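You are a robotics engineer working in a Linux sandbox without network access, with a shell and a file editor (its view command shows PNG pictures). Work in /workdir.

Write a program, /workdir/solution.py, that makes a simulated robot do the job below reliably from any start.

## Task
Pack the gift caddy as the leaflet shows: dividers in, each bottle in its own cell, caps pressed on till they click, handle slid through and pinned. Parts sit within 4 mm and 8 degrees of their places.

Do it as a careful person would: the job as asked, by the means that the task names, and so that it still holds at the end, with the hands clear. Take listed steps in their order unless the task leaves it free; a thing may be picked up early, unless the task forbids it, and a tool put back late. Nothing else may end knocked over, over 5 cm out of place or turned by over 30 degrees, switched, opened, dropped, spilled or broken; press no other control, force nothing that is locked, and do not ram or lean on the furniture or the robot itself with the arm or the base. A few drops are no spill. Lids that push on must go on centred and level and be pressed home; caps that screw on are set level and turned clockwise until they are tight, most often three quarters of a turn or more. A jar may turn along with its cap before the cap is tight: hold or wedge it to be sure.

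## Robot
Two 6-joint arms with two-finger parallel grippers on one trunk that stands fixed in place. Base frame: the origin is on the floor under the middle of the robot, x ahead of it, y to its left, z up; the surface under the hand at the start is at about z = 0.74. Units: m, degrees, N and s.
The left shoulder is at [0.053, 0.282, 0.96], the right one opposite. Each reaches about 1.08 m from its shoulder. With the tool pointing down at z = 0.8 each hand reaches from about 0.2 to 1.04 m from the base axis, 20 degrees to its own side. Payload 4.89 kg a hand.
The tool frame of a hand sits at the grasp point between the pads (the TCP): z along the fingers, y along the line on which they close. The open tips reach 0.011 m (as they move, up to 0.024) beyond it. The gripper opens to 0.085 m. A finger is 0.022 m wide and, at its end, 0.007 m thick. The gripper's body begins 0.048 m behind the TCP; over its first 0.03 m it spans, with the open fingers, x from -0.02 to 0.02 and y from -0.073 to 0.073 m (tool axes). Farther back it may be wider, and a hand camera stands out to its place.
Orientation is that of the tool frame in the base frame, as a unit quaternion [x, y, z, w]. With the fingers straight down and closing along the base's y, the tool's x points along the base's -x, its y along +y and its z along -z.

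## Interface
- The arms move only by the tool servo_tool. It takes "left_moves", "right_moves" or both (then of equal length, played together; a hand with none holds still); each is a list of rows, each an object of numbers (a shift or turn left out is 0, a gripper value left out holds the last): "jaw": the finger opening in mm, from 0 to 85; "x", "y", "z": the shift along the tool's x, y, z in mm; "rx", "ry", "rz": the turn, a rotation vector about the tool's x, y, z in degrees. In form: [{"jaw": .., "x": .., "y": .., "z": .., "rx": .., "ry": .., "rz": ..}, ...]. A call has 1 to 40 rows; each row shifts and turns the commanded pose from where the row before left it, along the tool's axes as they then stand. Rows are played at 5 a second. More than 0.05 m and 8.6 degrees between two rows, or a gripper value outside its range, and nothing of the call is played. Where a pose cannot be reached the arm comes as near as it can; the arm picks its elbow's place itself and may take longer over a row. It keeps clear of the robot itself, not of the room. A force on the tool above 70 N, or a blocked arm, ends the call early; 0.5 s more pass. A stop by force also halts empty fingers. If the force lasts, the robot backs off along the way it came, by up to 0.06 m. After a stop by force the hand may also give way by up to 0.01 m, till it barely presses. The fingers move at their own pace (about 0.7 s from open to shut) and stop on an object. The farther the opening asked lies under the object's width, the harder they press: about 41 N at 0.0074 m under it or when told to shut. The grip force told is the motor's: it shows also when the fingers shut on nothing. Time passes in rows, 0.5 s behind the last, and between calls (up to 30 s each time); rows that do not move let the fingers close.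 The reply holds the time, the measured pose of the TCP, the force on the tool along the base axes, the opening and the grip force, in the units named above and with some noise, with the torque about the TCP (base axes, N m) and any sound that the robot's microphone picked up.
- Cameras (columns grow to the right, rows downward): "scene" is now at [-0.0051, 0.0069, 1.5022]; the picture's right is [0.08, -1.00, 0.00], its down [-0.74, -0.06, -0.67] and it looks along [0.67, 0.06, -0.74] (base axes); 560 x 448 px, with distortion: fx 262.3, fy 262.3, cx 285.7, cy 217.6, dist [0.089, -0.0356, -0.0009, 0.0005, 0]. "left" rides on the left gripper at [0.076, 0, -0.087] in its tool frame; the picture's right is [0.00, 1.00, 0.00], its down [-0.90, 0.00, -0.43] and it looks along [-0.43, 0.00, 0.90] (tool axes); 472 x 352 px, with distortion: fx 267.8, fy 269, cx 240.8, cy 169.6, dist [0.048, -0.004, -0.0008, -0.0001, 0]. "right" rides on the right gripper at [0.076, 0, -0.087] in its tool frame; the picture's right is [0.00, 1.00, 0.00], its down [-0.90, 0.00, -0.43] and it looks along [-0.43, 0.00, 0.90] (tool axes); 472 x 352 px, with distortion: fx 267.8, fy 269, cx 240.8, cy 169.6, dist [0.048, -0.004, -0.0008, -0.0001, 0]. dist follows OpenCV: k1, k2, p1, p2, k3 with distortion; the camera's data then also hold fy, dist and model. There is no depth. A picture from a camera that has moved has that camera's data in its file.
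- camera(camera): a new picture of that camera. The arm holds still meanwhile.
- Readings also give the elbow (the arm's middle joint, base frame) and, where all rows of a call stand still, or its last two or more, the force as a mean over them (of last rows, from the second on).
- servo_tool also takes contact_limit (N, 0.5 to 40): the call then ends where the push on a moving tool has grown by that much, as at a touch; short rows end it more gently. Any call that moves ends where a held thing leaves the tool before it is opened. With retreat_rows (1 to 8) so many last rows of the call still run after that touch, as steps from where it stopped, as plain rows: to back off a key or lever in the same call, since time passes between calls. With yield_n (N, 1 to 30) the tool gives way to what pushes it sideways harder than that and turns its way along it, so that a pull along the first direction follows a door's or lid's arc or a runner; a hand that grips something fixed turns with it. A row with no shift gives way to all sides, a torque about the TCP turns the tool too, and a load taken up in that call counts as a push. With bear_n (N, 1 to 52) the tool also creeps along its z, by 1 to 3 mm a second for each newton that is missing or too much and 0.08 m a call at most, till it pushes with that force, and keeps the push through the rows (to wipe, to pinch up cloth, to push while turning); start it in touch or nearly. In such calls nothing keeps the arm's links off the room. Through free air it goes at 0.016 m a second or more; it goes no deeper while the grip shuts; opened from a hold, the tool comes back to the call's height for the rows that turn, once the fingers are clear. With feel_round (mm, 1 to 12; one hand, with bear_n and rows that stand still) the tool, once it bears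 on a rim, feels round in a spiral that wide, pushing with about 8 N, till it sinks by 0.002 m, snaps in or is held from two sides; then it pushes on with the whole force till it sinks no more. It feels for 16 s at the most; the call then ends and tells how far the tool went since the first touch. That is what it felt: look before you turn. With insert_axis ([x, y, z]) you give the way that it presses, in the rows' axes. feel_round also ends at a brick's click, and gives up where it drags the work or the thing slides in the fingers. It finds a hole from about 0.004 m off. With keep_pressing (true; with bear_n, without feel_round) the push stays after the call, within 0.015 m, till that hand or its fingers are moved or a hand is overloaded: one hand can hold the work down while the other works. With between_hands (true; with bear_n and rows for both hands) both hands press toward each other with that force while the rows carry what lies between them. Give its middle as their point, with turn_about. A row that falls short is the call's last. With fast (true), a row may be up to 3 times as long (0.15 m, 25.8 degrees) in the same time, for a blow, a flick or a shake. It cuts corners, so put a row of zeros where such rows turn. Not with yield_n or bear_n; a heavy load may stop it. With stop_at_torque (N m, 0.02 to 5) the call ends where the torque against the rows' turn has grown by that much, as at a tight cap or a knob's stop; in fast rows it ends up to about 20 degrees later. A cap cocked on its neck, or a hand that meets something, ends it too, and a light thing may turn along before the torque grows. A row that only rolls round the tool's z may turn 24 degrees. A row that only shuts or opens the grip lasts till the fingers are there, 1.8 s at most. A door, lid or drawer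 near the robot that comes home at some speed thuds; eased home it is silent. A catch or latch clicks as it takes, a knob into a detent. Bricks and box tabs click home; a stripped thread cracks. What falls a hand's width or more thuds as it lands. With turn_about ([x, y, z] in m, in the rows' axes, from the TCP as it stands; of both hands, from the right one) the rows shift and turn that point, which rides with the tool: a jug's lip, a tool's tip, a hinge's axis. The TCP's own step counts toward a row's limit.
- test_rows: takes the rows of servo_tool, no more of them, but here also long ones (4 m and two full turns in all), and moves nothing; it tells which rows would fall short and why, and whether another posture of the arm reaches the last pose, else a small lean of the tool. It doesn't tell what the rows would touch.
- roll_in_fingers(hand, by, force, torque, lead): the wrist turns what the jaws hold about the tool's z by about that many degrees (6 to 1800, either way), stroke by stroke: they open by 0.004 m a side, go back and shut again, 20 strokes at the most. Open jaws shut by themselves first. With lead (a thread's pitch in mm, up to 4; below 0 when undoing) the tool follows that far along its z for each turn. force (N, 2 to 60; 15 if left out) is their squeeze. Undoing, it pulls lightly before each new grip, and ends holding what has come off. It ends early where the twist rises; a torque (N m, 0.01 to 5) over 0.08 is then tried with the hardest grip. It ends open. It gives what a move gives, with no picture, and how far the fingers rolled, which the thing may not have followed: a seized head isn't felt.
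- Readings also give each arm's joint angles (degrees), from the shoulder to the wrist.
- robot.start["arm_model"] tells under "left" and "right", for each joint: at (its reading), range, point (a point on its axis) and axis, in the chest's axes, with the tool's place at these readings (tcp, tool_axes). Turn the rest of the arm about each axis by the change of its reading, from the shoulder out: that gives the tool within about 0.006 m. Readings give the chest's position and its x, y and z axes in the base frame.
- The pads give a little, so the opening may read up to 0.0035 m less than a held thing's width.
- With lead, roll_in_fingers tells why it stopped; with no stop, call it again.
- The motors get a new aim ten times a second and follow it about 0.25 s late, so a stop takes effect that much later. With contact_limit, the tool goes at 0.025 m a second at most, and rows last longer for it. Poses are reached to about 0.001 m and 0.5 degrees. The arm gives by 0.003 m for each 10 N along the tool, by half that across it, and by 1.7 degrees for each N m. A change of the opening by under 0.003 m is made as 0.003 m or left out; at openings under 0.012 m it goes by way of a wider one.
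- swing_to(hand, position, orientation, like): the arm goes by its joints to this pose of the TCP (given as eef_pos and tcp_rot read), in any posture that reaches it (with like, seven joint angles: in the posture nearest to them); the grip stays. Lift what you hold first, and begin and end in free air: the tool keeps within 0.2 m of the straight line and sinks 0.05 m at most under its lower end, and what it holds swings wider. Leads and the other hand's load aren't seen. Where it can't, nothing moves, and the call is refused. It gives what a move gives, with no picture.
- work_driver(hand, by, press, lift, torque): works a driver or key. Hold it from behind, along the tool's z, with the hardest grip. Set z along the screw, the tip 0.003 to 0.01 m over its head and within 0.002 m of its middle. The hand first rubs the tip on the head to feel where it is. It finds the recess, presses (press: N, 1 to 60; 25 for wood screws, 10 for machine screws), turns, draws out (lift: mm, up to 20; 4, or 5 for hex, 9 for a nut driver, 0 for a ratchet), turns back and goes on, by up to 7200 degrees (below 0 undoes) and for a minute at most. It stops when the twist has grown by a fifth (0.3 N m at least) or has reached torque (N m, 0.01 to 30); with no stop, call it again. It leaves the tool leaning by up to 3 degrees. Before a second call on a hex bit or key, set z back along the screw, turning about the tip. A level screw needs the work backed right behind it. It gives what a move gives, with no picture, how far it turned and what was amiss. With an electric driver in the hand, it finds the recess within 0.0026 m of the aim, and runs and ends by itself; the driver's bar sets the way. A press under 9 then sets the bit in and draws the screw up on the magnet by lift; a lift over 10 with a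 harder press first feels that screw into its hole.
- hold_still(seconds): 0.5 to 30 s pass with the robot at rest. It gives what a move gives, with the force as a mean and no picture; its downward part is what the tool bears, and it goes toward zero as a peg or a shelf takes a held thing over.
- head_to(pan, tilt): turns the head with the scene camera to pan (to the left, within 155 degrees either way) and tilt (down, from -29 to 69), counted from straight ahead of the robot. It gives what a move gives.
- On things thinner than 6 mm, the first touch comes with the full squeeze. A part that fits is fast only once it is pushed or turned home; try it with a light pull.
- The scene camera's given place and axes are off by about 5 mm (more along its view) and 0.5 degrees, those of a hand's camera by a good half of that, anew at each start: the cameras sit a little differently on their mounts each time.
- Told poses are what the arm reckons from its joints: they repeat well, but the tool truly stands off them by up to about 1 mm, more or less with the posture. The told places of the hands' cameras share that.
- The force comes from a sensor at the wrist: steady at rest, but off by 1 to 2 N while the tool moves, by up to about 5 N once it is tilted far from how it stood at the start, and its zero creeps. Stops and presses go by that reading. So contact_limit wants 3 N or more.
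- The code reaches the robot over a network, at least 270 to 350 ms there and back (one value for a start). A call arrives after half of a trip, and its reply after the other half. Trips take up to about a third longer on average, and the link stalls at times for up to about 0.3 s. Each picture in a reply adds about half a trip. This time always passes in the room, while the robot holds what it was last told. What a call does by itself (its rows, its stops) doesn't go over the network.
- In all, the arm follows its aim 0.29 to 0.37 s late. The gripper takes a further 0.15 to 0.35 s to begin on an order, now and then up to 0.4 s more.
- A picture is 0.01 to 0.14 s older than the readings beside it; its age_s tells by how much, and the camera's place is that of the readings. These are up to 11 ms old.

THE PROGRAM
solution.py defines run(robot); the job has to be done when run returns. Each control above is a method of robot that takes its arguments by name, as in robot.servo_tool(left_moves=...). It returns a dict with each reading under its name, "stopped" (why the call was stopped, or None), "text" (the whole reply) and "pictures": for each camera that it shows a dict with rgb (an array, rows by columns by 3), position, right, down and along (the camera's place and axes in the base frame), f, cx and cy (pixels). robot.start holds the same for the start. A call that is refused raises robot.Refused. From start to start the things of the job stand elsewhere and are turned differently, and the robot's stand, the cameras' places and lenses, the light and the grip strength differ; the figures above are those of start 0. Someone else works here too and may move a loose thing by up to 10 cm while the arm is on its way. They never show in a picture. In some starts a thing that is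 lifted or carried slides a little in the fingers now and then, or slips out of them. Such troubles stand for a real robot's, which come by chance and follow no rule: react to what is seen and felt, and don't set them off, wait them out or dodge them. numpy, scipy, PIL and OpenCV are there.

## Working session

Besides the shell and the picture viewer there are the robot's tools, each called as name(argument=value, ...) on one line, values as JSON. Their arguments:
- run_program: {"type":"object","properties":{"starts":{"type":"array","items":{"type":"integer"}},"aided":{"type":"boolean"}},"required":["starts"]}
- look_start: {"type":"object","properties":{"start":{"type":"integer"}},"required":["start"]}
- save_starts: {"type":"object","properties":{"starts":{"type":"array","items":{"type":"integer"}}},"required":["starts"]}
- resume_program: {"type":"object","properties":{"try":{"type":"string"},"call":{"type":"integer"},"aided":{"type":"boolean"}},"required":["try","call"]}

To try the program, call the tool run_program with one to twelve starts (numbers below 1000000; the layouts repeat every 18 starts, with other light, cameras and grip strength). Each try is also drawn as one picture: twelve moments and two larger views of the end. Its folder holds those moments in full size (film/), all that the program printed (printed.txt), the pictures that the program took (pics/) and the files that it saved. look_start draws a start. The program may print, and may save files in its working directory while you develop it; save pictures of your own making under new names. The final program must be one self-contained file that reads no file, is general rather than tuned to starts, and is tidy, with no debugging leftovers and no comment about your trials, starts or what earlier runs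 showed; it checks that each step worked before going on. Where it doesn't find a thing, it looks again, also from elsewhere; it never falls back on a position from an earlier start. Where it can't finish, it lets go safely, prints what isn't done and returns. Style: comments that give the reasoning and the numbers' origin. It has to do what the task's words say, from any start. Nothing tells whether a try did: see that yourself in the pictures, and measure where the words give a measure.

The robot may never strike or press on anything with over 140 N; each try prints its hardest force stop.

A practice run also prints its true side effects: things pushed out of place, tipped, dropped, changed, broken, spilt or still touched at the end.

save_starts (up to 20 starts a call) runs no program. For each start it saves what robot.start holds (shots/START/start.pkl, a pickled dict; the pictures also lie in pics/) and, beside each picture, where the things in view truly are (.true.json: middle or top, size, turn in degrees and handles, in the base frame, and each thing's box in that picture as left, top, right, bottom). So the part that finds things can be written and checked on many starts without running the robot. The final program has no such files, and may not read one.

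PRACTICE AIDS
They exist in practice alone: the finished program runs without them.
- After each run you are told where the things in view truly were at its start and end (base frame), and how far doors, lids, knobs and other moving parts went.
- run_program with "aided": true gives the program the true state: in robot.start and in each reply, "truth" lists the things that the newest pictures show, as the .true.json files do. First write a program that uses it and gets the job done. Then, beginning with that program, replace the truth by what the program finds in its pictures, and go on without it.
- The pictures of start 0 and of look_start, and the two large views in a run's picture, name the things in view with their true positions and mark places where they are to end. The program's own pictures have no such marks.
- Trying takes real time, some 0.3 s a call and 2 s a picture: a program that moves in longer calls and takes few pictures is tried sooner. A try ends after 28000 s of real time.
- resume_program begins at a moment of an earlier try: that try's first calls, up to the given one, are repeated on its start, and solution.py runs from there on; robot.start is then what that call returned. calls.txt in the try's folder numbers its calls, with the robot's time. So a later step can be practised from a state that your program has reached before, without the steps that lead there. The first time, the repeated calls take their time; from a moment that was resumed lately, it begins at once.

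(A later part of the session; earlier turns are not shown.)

```bash
cd /workdir && ls && ls src dev runs && wc -l src/*.py
```

```text
dev
pics
runs
shots
solution.py
src
start0
summary.py
dev:
_all.py
base.py
build.py
cal.pkl
cal005.pkl
cal006.pkl
cal1.py
cal2.py
col1.py
col2.py
col3.py
collect.py
dims.py
ex1.py
ex2.py
fits.py
gr.py
gr2.py
harness.py
lib.py
m1.py
m2.py
m3.py
mont.py
pad1.py
pad2.py
pad3.py
rect.py
rk.py
sv1.py
sv2.py
t1.py
t2.py
t3.py
t4.py
tm.py

runs:
002_start1
003_start2
004_start2
005_start2
006_start0
006_start1
006_start11
006_start3
006_start5
006_start7
007_start0

src:
10_geometry.py
20_arm.py
25_shapes.py
30_camera.py
40_survey.py
50_hands.py
55_parts.py
60_scene.py
70_job.py
   97 src/10_geometry.py
  100 src/20_arm.py
  166 src/25_shapes.py
  260 src/30_camera.py
   91 src/40_survey.py
   95 src/50_hands.py
  123 src/55_parts.py
  149 src/60_scene.py
  422 src/70_job.py
 1503 total
```

```bash
cd /workdir && cat src/10_geometry.py src/20_arm.py src/25_shapes.py
```

```text
import contextlib
import dataclasses
import functools
import itertools
import math

import cv2
import numpy as np
from scipy import ndimage
from scipy.linalg import block_diag
from scipy.optimize import linear_sum_assignment
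from scipy.spatial import ConvexHull
from scipy.spatial.distance import cdist
from scipy.spatial.transform import Rotation

# ---------------------------------------------------------------------------
# Frames.  Lengths are in mm and angles in degrees throughout; a pose is a
# 4 x 4 matrix.
# ---------------------------------------------------------------------------

TABLE = 740.0  # height of the table top, from the robot's data sheet


def shift(x=0.0, y=0.0, z=0.0):
    pose = np.eye(4)
    pose[:3, 3] = x, y, z
    return pose


def turn(x=0.0, y=0.0, z=0.0):
    """The pose that turns by this rotation vector."""
    pose = np.eye(4)
    pose[:3, :3] = cv2.Rodrigues(np.radians([x, y, z], dtype=float))[0]
    return pose


def nudge(six):
    """The pose of a shift (first three numbers) and a turn (last three)."""
    return shift(*six[:3]) @ turn(*six[3:])


def inverse(pose):
    return np.linalg.inv(pose)


def place(pose, points):
    return np.asarray(points, float) @ pose[:3, :3].T + pose[:3, 3]


def rotvec(pose):
    return Rotation.from_matrix(pose[:3, :3]).as_rotvec(degrees=True)


def gap(a, b):
    """How far two poses lie apart: (distance, angle)."""
    step = inverse(a) @ b
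    return np.linalg.norm(step[:3, 3]), np.linalg.norm(rotvec(step))


def heading(pose):
    return math.degrees(math.atan2(pose[1, 0], pose[0, 0]))


def wrap(angle):
    return (angle + 180.0) % 360.0 - 180.0


def unit(vectors):
    return vectors / np.maximum(np.linalg.norm(vectors, axis=-1, keepdims=True), 1e-9)


def on_table(x, y, yaw=0.0, height=0.0):
    return shift(x, y, TABLE + height) @ turn(z=yaw)


def raised(pose, height):
    return shift(z=height) @ pose


def pointing_down(yaw=0.0, lean=0.0):
    """Tool attitude: fingers down, the camera on the side opposite to `yaw`.

    A positive lean swings the hand about its closing line so that the camera
    rises and comes over the fingertips.
    """
    return turn(z=yaw) @ turn(y=180.0 + lean)


def mean_pose(poses):
    pose = shift(*np.mean(poses, axis=0)[:3, 3])
    pose[:3, :3] = Rotation.from_matrix(np.array(poses)[:, :3, :3]).mean().as_matrix()
    return pose


class Failed(Exception):
    """A step that did not work; the text says which and why."""


# ---------------------------------------------------------------------------
# The arms
# ---------------------------------------------------------------------------

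class Kinematics:
    """Reach of one arm, from the joint axes that the robot tells at the start."""

    def __init__(self, start, name):
        model = start["arm_model"][name]
        chest = shift(*np.multiply(start["chest position"], 1000.0))
        chest[:3, :3] = np.transpose(start["chest axes"])
        # One of the seven listed joints is a placeholder without an axis.
        self.used = [i for i, axis in enumerate(model["axis"]) if any(axis)]
        self.zero = np.array(model["at"])[self.used]
        self.axes = unit(np.array(model["axis"])[self.used]) @ chest[:3, :3].T
        self.points = place(chest, np.array(model["point"])[self.used] * 1000.0)
        tool = shift(*np.multiply(model["tcp"], 1000.0))
        tool[:3, :3] = Rotation.from_matrix(np.transpose(model["tool_axes"])).as_matrix()
        self.tool = chest @ tool
        self.low, self.high = np.array(model["range"])[self.used].T
        # Stay clear of the stretched elbow and of the straight wrist, where a
        # small move of the tool needs a large one of the joints.
        self.low[2] = 8.0
        self.low[4], self.high[4] = 15.0, 165.0

    def forward(self, joints):
        pose, axes, points = np.eye(4), [], []
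        for axis, point, angle in zip(self.axes, self.points, joints - self.zero):
            axes.append(pose[:3, :3] @ axis)
            points.append(place(pose, point))
            step = turn(*(axis * angle))
            step[:3, 3] = point - step[:3, :3] @ point
            pose = pose @ step
        return pose @ self.tool, np.array(axes), np.array(points)

    def solve(self, goal, joints):
        """Joint angles near `joints` that put the tool at `goal`, or None."""
        joints = np.array(joints, float)
        for _ in range(30):
            pose, axes, points = self.forward(joints)
            # A turn counts as the way that it moves a point 200 mm off.
            spin = cv2.Rodrigues(goal[:3, :3] @ pose[:3, :3].T)[0].ravel()
            error = np.r_[goal[:3, 3] - pose[:3, 3], 200.0 * spin]
            if np.linalg.norm(error) < 0.5:
                return joints
            jacobian = np.r_[np.cross(axes, pose[:3, 3] - points).T, 200.0 * axes.T]
            step = np.linalg.solve(jacobian.T @ jacobian + 25.0 * np.eye(6), jacobian.T @ error)
            joints += np.degrees(step) * min(1.0, 0.5 / np.abs(step).max())
            joints[2] = max(joints[2], 2.0)
        return None

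    def posture(self, goal):
        """Joint angles for the tool at `goal`, elbow up as at the start, or None."""
        roll = swing_and_roll(self.tool, goal)[1]
        joints = self.solve(goal @ turn(z=-roll), self.zero)
        if joints is not None:
            joints[5] = wrap(joints[5] + roll * np.sign(self.axes[5] @ self.tool[:3, 2]))
        return joints

    def margin(self, joints):
        """Degrees to the nearest joint limit (below 0: out of reach)."""
        return -90.0 if joints is None else min((joints - self.low).min(), (self.high - joints).min())

    def spine(self, joints):
        """Points along the middle of the forearm and the wrist."""
        points = self.forward(joints)[2]
        return np.concatenate([np.linspace(points[k], points[k + 1], 6) for k in (2, 3, 4)])


def swing_and_roll(a, b):
    """Split the turn from a to b: a swing of the z axis, and a roll about it."""
    cross = np.cross(a[:3, 2], b[:3, 2])
    swing = unit(cross) * math.degrees(math.atan2(np.linalg.norm(cross), a[:3, 2] @ b[:3, 2]))
    return swing, heading(inverse(turn(*swing) @ a) @ b)


def line(a, b, step, long_way=False):
    """Poses from a straight to b, `step` apart (a degree counts 4 mm), slower at both ends."""
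    swing, roll = swing_and_roll(a, b)
    if long_way:
        roll -= math.copysign(360.0, roll)
    way = b[:3, 3] - a[:3, 3]
    length = max(np.linalg.norm(way), 4.0 * math.hypot(np.linalg.norm(swing), roll))
    count = max(math.ceil(length / step), 1)
    shares = np.minimum((np.arange(count + 1) + 0.5) / count, 1.0)
    return [shift(*(a[:3, 3] + share * way)) @ turn(*(swing * share)) @ shift(*-a[:3, 3]) @ a
            @ turn(z=roll * share) for share in shares]


def rows_through(start, poses):
    """Rows of servo_tool that lead from `start` through these poses."""
    rows = []
    for pose in poses:
        step = inverse(start) @ pose
        values = np.r_[step[:3, 3], rotvec(step)]
        rows.append(dict(zip(("x", "y", "z", "rx", "ry", "rz"), map(float, values))))
        start = pose
    return rows


# ---------------------------------------------------------------------------
# Shapes.  The sizes were measured on close-up pictures of the parts.
# ---------------------------------------------------------------------------

class Shape:
    """A body made of convex solids, each given by its corners."""

    def __init__(self, *solids, spacing=2.0):
        self.solids = [np.array(corners, float) for corners in solids]
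        self.hulls = [ConvexHull(corners) for corners in self.solids]
        self.planes = [np.unique(hull.equations.round(6), axis=0) for hull in self.hulls]
        self.corners = np.concatenate(self.solids + [np.zeros((0, 3))])
        self.spacing = spacing

    def distance(self, points, skip=None):
        """How far points lie outside the body (a little too short near its corners)."""
        return np.min([(points @ planes[:, :3].T + planes[:, 3]).max(1)
                       for k, planes in enumerate(self.planes) if k != skip]
                      + [np.full(len(points), np.inf)], axis=0)

    def hides(self, eye, points, margin):
        """Which points lie behind the body, grown by `margin`, as seen from `eye`."""
        hidden = np.zeros(len(points), bool)
        for planes in self.planes:
            height = planes[:, :3] @ eye + planes[:, 3] - margin
            slope = (points - eye) @ planes[:, :3].T
            crossing = -height / np.where(slope == 0.0, 1e-9, slope)
            enters = np.where(slope < 0.0, crossing, 0.0).max(1)
            leaves = np.where(slope >= 0.0, crossing, 1.0).min(1)
            hidden |= np.maximum(enters, 0.0) < np.minimum(leaves, 1.0)
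        return hidden

    def edges(self):
        """Points along the edges: place, direction and the two faces' normals."""
        found = []
        for k, hull in enumerate(self.hulls):
            rows = []
            for face, (corners, neighbours) in enumerate(zip(hull.simplices, hull.neighbors)):
                for corner, other in enumerate(neighbours):
                    first, second = hull.equations[[face, other], :3]
                    if other > face and first @ second < 1.0 - 1e-6:
                        a, b = hull.points[np.delete(corners, corner)]
                        count = math.ceil(np.linalg.norm(b - a) / self.spacing)
                        rows += [(a + (b - a) * (i + 0.5) / count, unit(b - a), first, second)
                                 for i in range(count)]
            rows = np.array(rows)
            # Where two solids join there is no edge to be seen.
            found.append(rows[self.distance(rows[:, 0], skip=k) > 0.2])
        return np.concatenate(found)

    def skin(self):
        """Points some 6 mm apart on the body, for measuring clearance."""
        points = np.r_[self.corners, self.edges[:, 0]]
        low, high = points.min(0), points.max(0)
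        grid = np.stack(np.meshgrid(*[np.linspace(a, b, int((b - a) / 8.0) + 2)
                                      for a, b in zip(low, high)]), -1).reshape(-1, 3)
        points = np.r_[points, grid[np.abs(self.distance(grid) + 2.0) < 2.1]]
        return points[np.unique(np.round(points / 6.0), axis=0, return_index=True)[1]]


def apart(first, second):
    """The gap between two bodies, each a (shape, pose)."""
    return first[0].distance(place(inverse(first[1]) @ second[1], second[0].skin)).min()


def box(xs, ys, zs):
    return list(itertools.product(xs, ys, zs))


def slab(outline, axis, span):
    """A flat outline, drawn out along `axis` (0, 1 or 2) over `span`."""
    return [np.insert(np.array(corner, float), axis, end) for corner in outline for end in span]


def lathe(*profile, sides=48):
    """A round solid about z through these (radius, z) pairs."""
    angles = np.linspace(0.0, 2.0 * np.pi, sides, endpoint=False)
    return [(r * np.cos(a), r * np.sin(a), z) for r, z in profile for a in angles]


def mirrored(outline):
    return [(side * u, v) for u, v in outline for side in (-1, 1)]


# The caddy stands on its origin, with the gables along x and the label on -y.
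FLOOR, RIM, GABLE_IN, GABLE_OUT, GABLE_TOP, HOLE = 8.0, 58.0, 68.0, 78.0, 170.0, 152.0
CADDY = Shape(
    box((-68, 68), (-44.5, 44.5), (0, FLOOR)),
    *[box((-68, 68), (side * 44.5, side * 50.5), (0, RIM)) for side in (-1, 1)],
    *[slab(outline, 0, (end * GABLE_IN, end * GABLE_OUT)) for end in (-1, 1) for outline in (
        mirrored([(50.5, 0), (50.5, 66), (20, 143.4)]),
        itertools.product((8.6, 20), (143.4, 160.6)),
        itertools.product((-8.6, -20), (143.4, 160.6)),
        mirrored([(20, 160.6), (20, 162), (17.5, 167), (12, GABLE_TOP)]))],
    spacing=3.0)

# Dividers stand on their origin and run along x.
DIVIDER_HEIGHT = 50.0
LONG_DIVIDER = Shape(
    box((-67, 67), (-2, 2), (0, 25)),
    *[box(xs, (-2, 2), (25, DIVIDER_HEIGHT)) for xs in ((-67, -25.5), (-20.5, 20.5), (25.5, 67))],
    spacing=1.5)
SHORT_DIVIDER = Shape(
    box((-44, 44), (-2, 2), (25, DIVIDER_HEIGHT)),
    *[box(xs, (-2, 2), (0, 25)) for xs in ((-44, -2.5), (2.5, 44))],
    spacing=1.5)

# The rack lies along x; its dividers stand 35 mm apart, the long one on +y.
RACK = Shape(box((-100, 100), (-58, 58), (0, 20)), spacing=4.0)

BOTTLE_HEIGHT = 124.0
BOTTLE = Shape(lathe((18.5, 0), (20, 2), (20, 74), (19.3, 78), (9, 100)),
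               lathe((9, 100), (9, BOTTLE_HEIGHT)))
CAP_HEIGHT = 20.0
CAP = Shape(lathe((12.5, 0), (12.5, CAP_HEIGHT)), spacing=1.5)

# The handle's origin is its middle; its tip points along +x.
HANDLE = Shape(box((-100, -77), (-16, 16), (-8, 8)),
               box((-77, 92.5), (-8, 8), (-8, 8)) + box((100,), (-5, 5), (-5, 5)))
PIN_HOLE = 84.5

# The pin's origin is its middle; its tip points along +x.
PIN = Shape(*[place(turn(y=90.0), lathe(*profile, sides=32)) for profile in (
    ((9, -26), (9, -11)), ((5, -11), (5, 4)), ((3, 4), (3, 22), (1.2, 26)))], spacing=1.0)


def reach_of_tips(jaw):
    """How far the fingertips reach past the TCP: 11 mm open, on 57 mm long links."""
    return 11.0 + math.sqrt(57.0 ** 2 - (jaw / 2 - 5.0) ** 2) - math.sqrt(57.0 ** 2 - 37.5 ** 2)


def pad(jaw, side):
    tip = reach_of_tips(jaw)
    corner = [(7.5 + 3.5 * math.cos(a), tip - 3.5 + 3.5 * math.sin(a)) for a in np.linspace(0, np.pi / 2, 4)]
    return slab(mirrored(corner + [(11, tip - 37.5)]), 1, (side * jaw / 2, side * (jaw / 2 + 7.0)))


@functools.lru_cache(maxsize=None)
def finger_shape(jaw):
    """The moving parts of a hand at this opening, in its tool frame."""
    half, tip = jaw / 2.0, reach_of_tips(jaw)
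    knuckle = 63.0 + min(jaw, 60.0) / 6.0
    solids = []
    for side in (-1, 1):
        link = [(half, tip - 38), (half + 15, tip - 38), (half + 33, tip - 46),
                (knuckle, -62), (knuckle, -80), (8, -85)]
        solids += [pad(jaw, side),
                   box((-8, 8), (side * (half + 7), side * (half + 13.5)), (tip - 38, tip - 6)),
                   [(x, side * y, z) for y, z in link for x in np.array([-1, 1]) * (14 if z > -40 else 19.5)]]
    return Shape(*solids, spacing=6.0)


@functools.lru_cache(maxsize=None)
def hand_shape(jaw):
    """A whole hand: fingers, palm, wrist, camera, its bracket and the box opposite."""
    return Shape(*finger_shape(jaw).solids,
                 slab(mirrored([(12, -48), (42, -82), (38, -105)]), 0, (-19.5, 19.5)),
                 lathe((38, -100), (38, -195), sides=12),
                 lathe((58, -195), (58, -300), sides=12),
                 slab([(62, -94), (82, -84), (100, -102), (78, -120)], 1, (-16, 16)),
                 slab([(36, -112), (36, -130), (72, -104), (72, -116)], 1, (-8, 8)),
                 box((-57, -28), (-18, 18), (-125, -83)), spacing=6.0)
```

```bash
cd /workdir && cat src/30_camera.py src/40_survey.py
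```

```text
# ---------------------------------------------------------------------------
# Pictures
# ---------------------------------------------------------------------------

TABLE_COLOUR = np.array([120.0, 142.0, 160.0])  # the table's blue under neutral light
GAMMA = 2.2


def ramp(values, zero, one):
    return np.clip((values - zero) / (one - zero), 0.0, 1.0)


def sample(image, pixels):
    """Values of an image at these pixels, which may have any leading shape."""
    flat = pixels.reshape(-1, 2).astype(np.float32)
    padded = np.resize(flat, (-(-len(flat) // 1024), 1024, 2))
    values = cv2.remap(image, padded, None, cv2.INTER_LINEAR, borderMode=cv2.BORDER_REPLICATE)
    return values.reshape(-1, *image.shape[2:])[:len(flat)].reshape(pixels.shape[:-1] + image.shape[2:])


def told_pose(picture):
    pose = shift(*np.multiply(picture["position"], 1000.0))
    axes = np.transpose([picture["right"], picture["down"], picture["along"]])
    pose[:3, :3] = Rotation.from_matrix(axes).as_matrix()
    return pose


class View:
    """One picture, taken from `pose`.  `hands` lists the (shape, pose) of the hands."""

    def __init__(self, picture, pose, gains=(1.0, 1.0, 1.0), hands=()):
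        self.rgb = picture["rgb"]
        self.colour = (self.rgb * np.array(gains)).astype(np.float32)
        self.light = (self.colour / 255.0) ** GAMMA
        self.pose = pose
        self.hands = list(hands)
        self.matrix = np.array([[picture["f"], 0.0, picture["cx"]],
                                [0.0, picture.get("fy", picture["f"]), picture["cy"]],
                                [0.0, 0.0, 1.0]])
        self.dist = np.array(picture.get("dist", np.zeros(5)), float)

    @property
    def eye(self):
        return self.pose[:3, 3]

    def project(self, points):
        """Pixels of base-frame points; those behind the camera go far outside."""
        local = (np.asarray(points, float) - self.eye) @ self.pose[:3, :3]
        depth = np.maximum(local[..., 2], 1.0)
        x, y = local[..., 0] / depth, local[..., 1] / depth
        k1, k2, p1, p2, k3 = self.dist
        r2 = np.minimum(x * x + y * y, 2.0)
        gain = 1.0 + r2 * (k1 + r2 * (k2 + r2 * k3))
        u = x * gain + 2 * p1 * x * y + p2 * (r2 + 2 * x * x)
        v = y * gain + 2 * p2 * x * y + p1 * (r2 + 2 * y * y)
        pixels = np.stack([u, v], -1) * self.matrix[[0, 1], [0, 1]] + self.matrix[:2, 2]
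        return np.where(local[..., 2:] > 1.0, np.clip(pixels, -2e3, 2e3), -2e3)

    def covers(self, pixels, border=3.0):
        size = np.array(self.rgb.shape[1::-1]) - 1.0
        return ((pixels > border) & (pixels < size - border)).all(-1)

    def sees(self, points, others=()):
        """Which points are in the picture and not behind a hand or one of `others`."""
        seen = self.covers(self.project(points))
        for shape, pose in self.hands + list(others):
            back = inverse(pose)
            seen[seen] = ~shape.hides(place(back, self.eye), place(back, points[seen]), 1.0)
        return seen

    def table(self):
        """For each pixel, from 0 to 1, how much it looks like the table, lit or shaded."""
        logs = np.log((cv2.GaussianBlur(self.colour, (0, 0), 0.7) + 2.0) / TABLE_COLOUR)
        red, green, blue = np.moveaxis(logs, -1, 0)
        # The bare table stays within -0.1 and +0.15 of its mean blueness; white
        # paper lies at -0.29 and the vinegar's blue label beyond +0.8.
        return (ramp(blue - red, -0.21, -0.13) * ramp(blue - red, 0.55, 0.35)
                * ramp(np.abs(green - (red + blue) / 2), 0.14, 0.08)
                * ramp(green, -1.15, -0.85)).astype(np.float32)

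    def clear(self):
        """1 for each pixel that no hand covers, else 0."""
        mask = np.ones(self.rgb.shape[:2], np.float32)
        for shape, pose in self.hands:
            for corners in shape.solids:
                pixels = self.project(place(pose, corners))
                pixels = pixels[np.abs(pixels).max(1) < 2e3]
                if len(pixels) > 2 and self.covers(pixels, -60.0).any():
                    cv2.fillConvexPoly(mask, cv2.convexHull(np.rint(pixels).astype(np.int32)), 0.0)
        return cv2.erode(mask, np.ones((5, 5)))


def white_balance(views):
    """Gains for red, green and blue that give the table its known colour."""
    spots = np.array(box(range(550, 900, 10), range(-300, 500, 10), (TABLE,)))
    colours = []
    for view in views:
        pixels = view.project(spots)
        colours.append(sample(view.rgb, pixels[view.covers(pixels)]))
    colours = np.concatenate(colours).astype(float)
    colours = colours[colours.sum(1) > 200.0]
    # The table is the bluest thing that covers much of this patch.
    blueness = colours[:, 2] / (colours[:, 0] + 1.0)
    return TABLE_COLOUR / np.median(colours[blueness > 0.85 * np.percentile(blueness, 75)], axis=0)


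class Outline:
    """The edges of a shape that a view should show, and the picture across them."""

    STEP = 0.25  # pixels between the samples across an edge

    def __init__(self, shape, pose, view, others, reach, moves):
        points, along, first, second = np.moveaxis(shape.edges, 1, 0)
        eye = place(inverse(pose), view.eye)
        sight = unit(eye - points)
        facing = np.array([(first * sight).sum(1), (second * sight).sum(1)])
        rim = (facing.min(0) <= 0.0) & (facing.max(0) > 0.0)
        crease = (facing.min(0) > 0.1) & ((first * second).sum(1) < 0.6)
        keep = np.flatnonzero(rim | crease)
        keep = keep[~shape.hides(eye, points[keep] + 0.5 * sight[keep], -0.05)]
        keep = keep[view.sees(place(pose, points[keep]), others)]
        self.view, self.points, self.rim = view, points[keep], rim[keep]
        self.pixels = view.project(place(pose, self.points))
        tangent = unit(view.project(place(pose, self.points + 0.1 * along[keep])) - self.pixels)
        outward = view.project(place(pose, self.points + 0.1 * (first + second)[keep])) - self.pixels
        self.normal = tangent[:, ::-1] * (1.0, -1.0)
        self.normal *= np.where((self.normal * outward).sum(1) < 0.0, -1.0, 1.0)[:, None]
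        # Pixels that each edge point goes outward with each of the small `moves`.
        self.slopes = np.transpose([self.moved(pose @ move) for move in moves])
        if len(keep):
            self._read(tangent, reach)

    def moved(self, pose):
        return ((self.view.project(place(pose, self.points)) - self.pixels) * self.normal).sum(1)

    def _read(self, tangent, reach):
        self.offsets = np.arange(-reach, reach + self.STEP / 2, self.STEP)
        across = self.pixels[:, None] + self.offsets[:, None] * self.normal[:, None]
        # The lens blurs light, not pixel values: in light an edge is steepest
        # at its true place, however soft the picture is.
        light = np.mean([sample(self.view.light, across + side * tangent[:, None])
                         for side in (-0.8, 0.0, 0.8)], axis=0)
        change = ndimage.gaussian_filter1d(light, 0.7 / self.STEP, axis=1, order=1, mode="nearest")
        self.contrast = np.linalg.norm(change, axis=2) / self.STEP
        levels = 255.0 * self.contrast / (GAMMA * (light.mean(2) + 0.003) ** (1.0 - 1.0 / GAMMA))
        # No part has the table's colour, so the table can only lie outside a rim.
        inside = sample(self.view.table, across - 2.0 * self.normal[:, None])
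        outside = sample(self.view.table, across + 2.0 * self.normal[:, None])
        fits = (1.0 - inside) * np.where(self.rim[:, None], 0.7 + 0.3 * outside, 0.7 * (1.0 - outside))
        middle = self.contrast[:, 1:-1]
        peak = np.pad((middle > self.contrast[:, :-2]) & (middle >= self.contrast[:, 2:]), ((0, 0), (1, 1)))
        # Grain and wood figure change by up to 3 levels a pixel, edges by 8 and more.
        self.strength = peak * fits * ramp(levels, 2.0, 12.0)

    def nearest(self, expected, within):
        """Where the picture's best edge near `expected` lies, and how sure it is."""
        score = self.strength * np.exp(-0.5 * ((self.offsets - expected[:, None]) / within) ** 2)
        rows, best = np.arange(len(score)), np.clip(score.argmax(1), 1, len(self.offsets) - 2)
        a, b, c = (self.contrast[rows, best + k] for k in (-1, 0, 1))
        vertex = np.clip(0.5 * (a - c) / np.minimum(a - 2.0 * b + c, -1e-6), -0.5, 0.5)
        return self.offsets[best] + vertex * self.STEP, self.strength[rows, best]


class Fit:
    """A shape laid onto its edges in one or more views.

    `slack` tells how far it may be shifted along and turned about each of its own
    axes, or those of `frame` (0: not at all).  `share` is the part of the expected
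    edges that were found, `count` their number, `spread` the doubt that remains.
    """

    def __init__(self, shape, pose, views, slack, others=(), frame=None):
        frame = np.eye(4) if frame is None else inverse(pose) @ frame
        back = inverse(frame)
        self.pose, self.share, self.count = pose, 0.0, 0
        self.slack = np.array(slack, float)
        self.spread = self.slack.copy()
        moves = [frame @ nudge(step) @ back for step in 0.001 * np.diag(self.slack)]
        for searching in (True, False, False):
            outlines = [Outline(shape, self.pose, view, others, 40.0 if searching else 5.0, moves)
                        for view in views]
            self.outlines = [outline for outline in outlines if len(outline.points)]
            if sum(len(outline.points) for outline in self.outlines) < 12:
                self.share, self.count = 0.0, 0
                return
            for outline in self.outlines:
                outline.slopes *= 1000.0
            slopes = np.concatenate([outline.slopes for outline in self.outlines])
            gone = back @ inverse(pose) @ self.pose @ frame
            step = self._search(slopes) if searching else self._refine(slopes, gone)
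            self.pose = self.pose @ frame @ nudge(step * self.slack) @ back

    def _search(self, slopes):
        """Try poses all over the slack, then ever closer round the best one."""
        strength = np.concatenate([outline.strength for outline in self.outlines])
        some = np.linspace(0, len(slopes) - 1, min(len(slopes), 400)).astype(int)
        slopes, strength = slopes[some], strength[some]
        free = np.count_nonzero(self.slack)
        trials = np.random.default_rng(0).uniform(-1.0, 1.0, (2500, 6)) * (self.slack > 0)
        best, span, middle = np.zeros(6), 1.0, strength.shape[1] // 2
        for _ in range(4):
            pitch = span * np.sqrt((slopes ** 2).sum(1).mean()) / len(trials) ** (1.0 / free)
            width = max(0.7, pitch) / Outline.STEP
            soft = ndimage.gaussian_filter1d(strength, width, axis=1, mode="constant") * width * 2.5
            steps = np.clip(np.r_[[best], best + span * trials], -1.0, 1.0)
            columns = np.clip(np.rint(steps @ slopes.T / Outline.STEP).astype(int) + middle, 0, 2 * middle)
            best = steps[np.minimum(soft, 1.0)[np.arange(len(some)), columns].sum(1).argmax()]
            span *= 0.45
        return best

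    def _refine(self, slopes, gone):
        """Least squares on the nearest edges; stray ones lose their weight."""
        # Glare makes a thing look up to 0.4 pixels thicker or thinner all round.
        # Each view gets an unknown for that, or it would be read as distance.
        slopes = np.c_[slopes, block_diag(*[0.4 * outline.rim[:, None] for outline in self.outlines])]
        step, prior = np.zeros((2, slopes.shape[1]))
        prior[:6] = np.r_[gone[:3, 3], rotvec(gone)] / np.maximum(self.slack, 1e-9) * (self.slack > 0)
        ends = np.cumsum([len(outline.points) for outline in self.outlines])
        for within in (1.5, 1.0, 0.7, 0.7):
            found, sure = np.concatenate([outline.nearest(expected, within) for outline, expected
                                          in zip(self.outlines, np.split(slopes @ step, ends))], axis=1)
            miss = found - slopes @ step
            weight = sure * np.maximum(1.0 - (miss / (2.0 * within)) ** 2, 0.0) ** 2
            # What the picture leaves open stays near the first guess.
            normal = slopes.T @ (weight[:, None] * slopes) + np.eye(len(step))
            step = np.linalg.solve(normal, slopes.T @ (weight * found) - prior)
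        self.hits = (np.abs(found - slopes @ step) < 1.0) & (sure > 0.1)
        self.share, self.count = self.hits.mean(), int(self.hits.sum())
        self.spread = np.sqrt(np.diag(np.linalg.inv(normal)))[:6] * self.slack
        return step[:6]


def find_mount(pictures, told):
    """Where a hand camera truly sits in its tool frame, from pictures with the jaws open.

    The told place is some millimetres off.  The fingers are the one thing that
    stands still in these pictures, so their mean shows them on a smooth ground.
    """
    edges = []
    for side in (-1, 1):
        for a, b in (((-10.75, 42.55, -23), (-10.75, 42.55, 5)),    # the rubber's far edge
                     ((-7, 42.55, 11), (6.5, 42.55, 11)),           # its tip
                     ((11, 44.3, -25), (11, 44.3, 5)),              # between rubber and grey plate
                     ((11, 49.3, -25), (11, 49.3, -4)),             # the plate's back
                     ((11, 44.8, -26.2), (11, 48.6, -26.2))):       # and its root
            a, b = np.multiply((a, b), (1, side, 1))
            edges += [(point, unit(b - a), (0.6, 0, -0.8), (-0.6, 0, 0.8))
                      for point in np.linspace(a, b, int(np.linalg.norm(b - a)) + 2)]
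    marks = Shape()
    marks.edges = np.array(edges)
    view = View(dict(pictures[0], rgb=np.mean([picture["rgb"] for picture in pictures], axis=0)), told)
    view.table = np.zeros(view.rgb.shape[:2], np.float32)
    fit = Fit(marks, np.eye(4), [view], (11, 11, 14, 1.5, 1.5, 1.5))
    if fit.share < 0.8:
        raise Failed("a hand camera does not see its own fingers")
    return inverse(fit.pose) @ told


# ---------------------------------------------------------------------------
# Finding the things on the table
# ---------------------------------------------------------------------------

class Survey:
    """What stands on the table, carved out of several views.

    A spot is empty if the bare table is seen through it from somewhere.  What no
    view carves away is solid, or was not seen.
    """

    CELL = 3.0
    CORNER = np.array([330.0, -540.0])  # the mapped patch covers what the hands can reach
    SIZE = (280, 430)
    LEVELS = (3.0, 9.0, 45.0, 110.0, 160.0)

    def __init__(self, views):
        self.views = views
        self.spots = self.CORNER + self.CELL * np.moveaxis(np.indices(self.SIZE), 0, -1)
        self.solid = {}
        for level in self.LEVELS:
            points = np.dstack([self.spots, np.full(self.SIZE, TABLE + level)])
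            empty = np.zeros(self.SIZE, np.float32)
            for view in views:
                pixels = view.project(points)
                # Eroded, so that a blue glint on a bottle does not bore through it.
                bare = cv2.erode(view.table * view.clear, np.ones((2, 2)))
                empty += sample(bare, pixels + 0.5) * view.covers(pixels)
            self.solid[level] = ramp(empty, min(1.6, 0.4 * len(views)), 0.3).astype(np.float32)

    @classmethod
    def cells(cls, points):
        return np.rint((points[..., :2] - cls.CORNER) / cls.CELL).astype(np.int32)

    @classmethod
    def footprint(cls, shape, pose, margin=0.0):
        """The cells under a shape, and within `margin` of them."""
        outline = cv2.convexHull(cls.cells(place(pose, shape.corners))[:, ::-1].copy())
        mask = cv2.fillConvexPoly(np.zeros(cls.SIZE, np.uint8), outline, 1)
        return cv2.dilate(mask, np.ones((3, 3)), iterations=round(margin / cls.CELL)) > 0

    def top(self, taken):
        """The cells that are table top: seen bare, or under or just behind a known thing."""
        bare = self.solid[self.LEVELS[0]] < 0.5
        for shape, pose in taken:
            bare |= self.footprint(shape, pose, 9.0)
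        return ndimage.binary_fill_holes(ndimage.binary_opening(bare, iterations=3))

    def candidates(self, shape, rest, yaws, count, taken=()):
        """The likeliest poses of a shape lying as `rest`: solid inside, empty round it."""
        corners = place(rest, shape.corners)
        half = int(np.hypot(*corners[:, :2].T).max() / self.CELL) + 6
        patch = self.CELL * (np.moveaxis(np.indices((2 * half + 1,) * 2), 0, -1) - half)
        masks = []
        for level in self.LEVELS:
            points = np.dstack([patch, np.full(patch.shape[:2], level)]).reshape(-1, 3)
            distance = shape.distance(place(inverse(rest), points)).reshape(patch.shape[:2])
            inside = ndimage.binary_fill_holes(distance < 0.0)
            if inside.any():
                masks.append((level, inside, ~inside & (distance > 3.0) & (distance < 12.0)))
        best, best_yaw = np.full(self.SIZE, -1.0), np.zeros(self.SIZE)
        for yaw in yaws:
            spin = cv2.getRotationMatrix2D((half, half), yaw, 1.0)
            score = 0.0
            for level, inside, ring in masks:
                kernel = (inside / inside.sum() - ring / ring.sum()).astype(np.float32)
                score += cv2.filter2D(self.solid[level], -1, cv2.warpAffine(kernel, spin, kernel.shape))
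            best_yaw[score / len(masks) > best] = yaw
            best = np.maximum(best, score / len(masks))
        for other, pose in taken:
            best[self.footprint(other, pose, 3.0)] = -1.0
        peaks = np.argwhere((best == ndimage.maximum_filter(best, 7)) & (best > 0.25))
        peaks = sorted(map(tuple, peaks), key=lambda cell: -best[cell])[:count]
        return [(best[cell], on_table(*self.spots[cell], best_yaw[cell]) @ rest) for cell in peaks]

    def backdrop(self, taken):
        """Points on the large things at the back of the table: leaflet, carton, board."""
        solid = (self.solid[self.LEVELS[0]] > 0.5) & (self.spots[..., 0] > 750.0)
        for shape, pose in taken:
            solid[self.footprint(shape, pose, 12.0)] = False
        # What stays unseen behind a bottle is narrower than 70 mm.
        disc = cv2.getStructuringElement(cv2.MORPH_ELLIPSE, (23, 23))
        points, below = [np.zeros((0, 3))], 0.0
        for level, top in zip(self.LEVELS[1:], self.LEVELS[2:] + (310.0,)):
            solid &= self.solid[level] > 0.5
            solid = cv2.morphologyEx(solid.astype(np.uint8), cv2.MORPH_OPEN, disc) > 0
            rim = self.spots[solid & ~ndimage.binary_erosion(solid, border_value=1)][::3]
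            points += [np.c_[rim, np.full(len(rim), TABLE + z)] for z in np.arange(below, top, 12.0)]
            below = top
        return np.concatenate(points)
```

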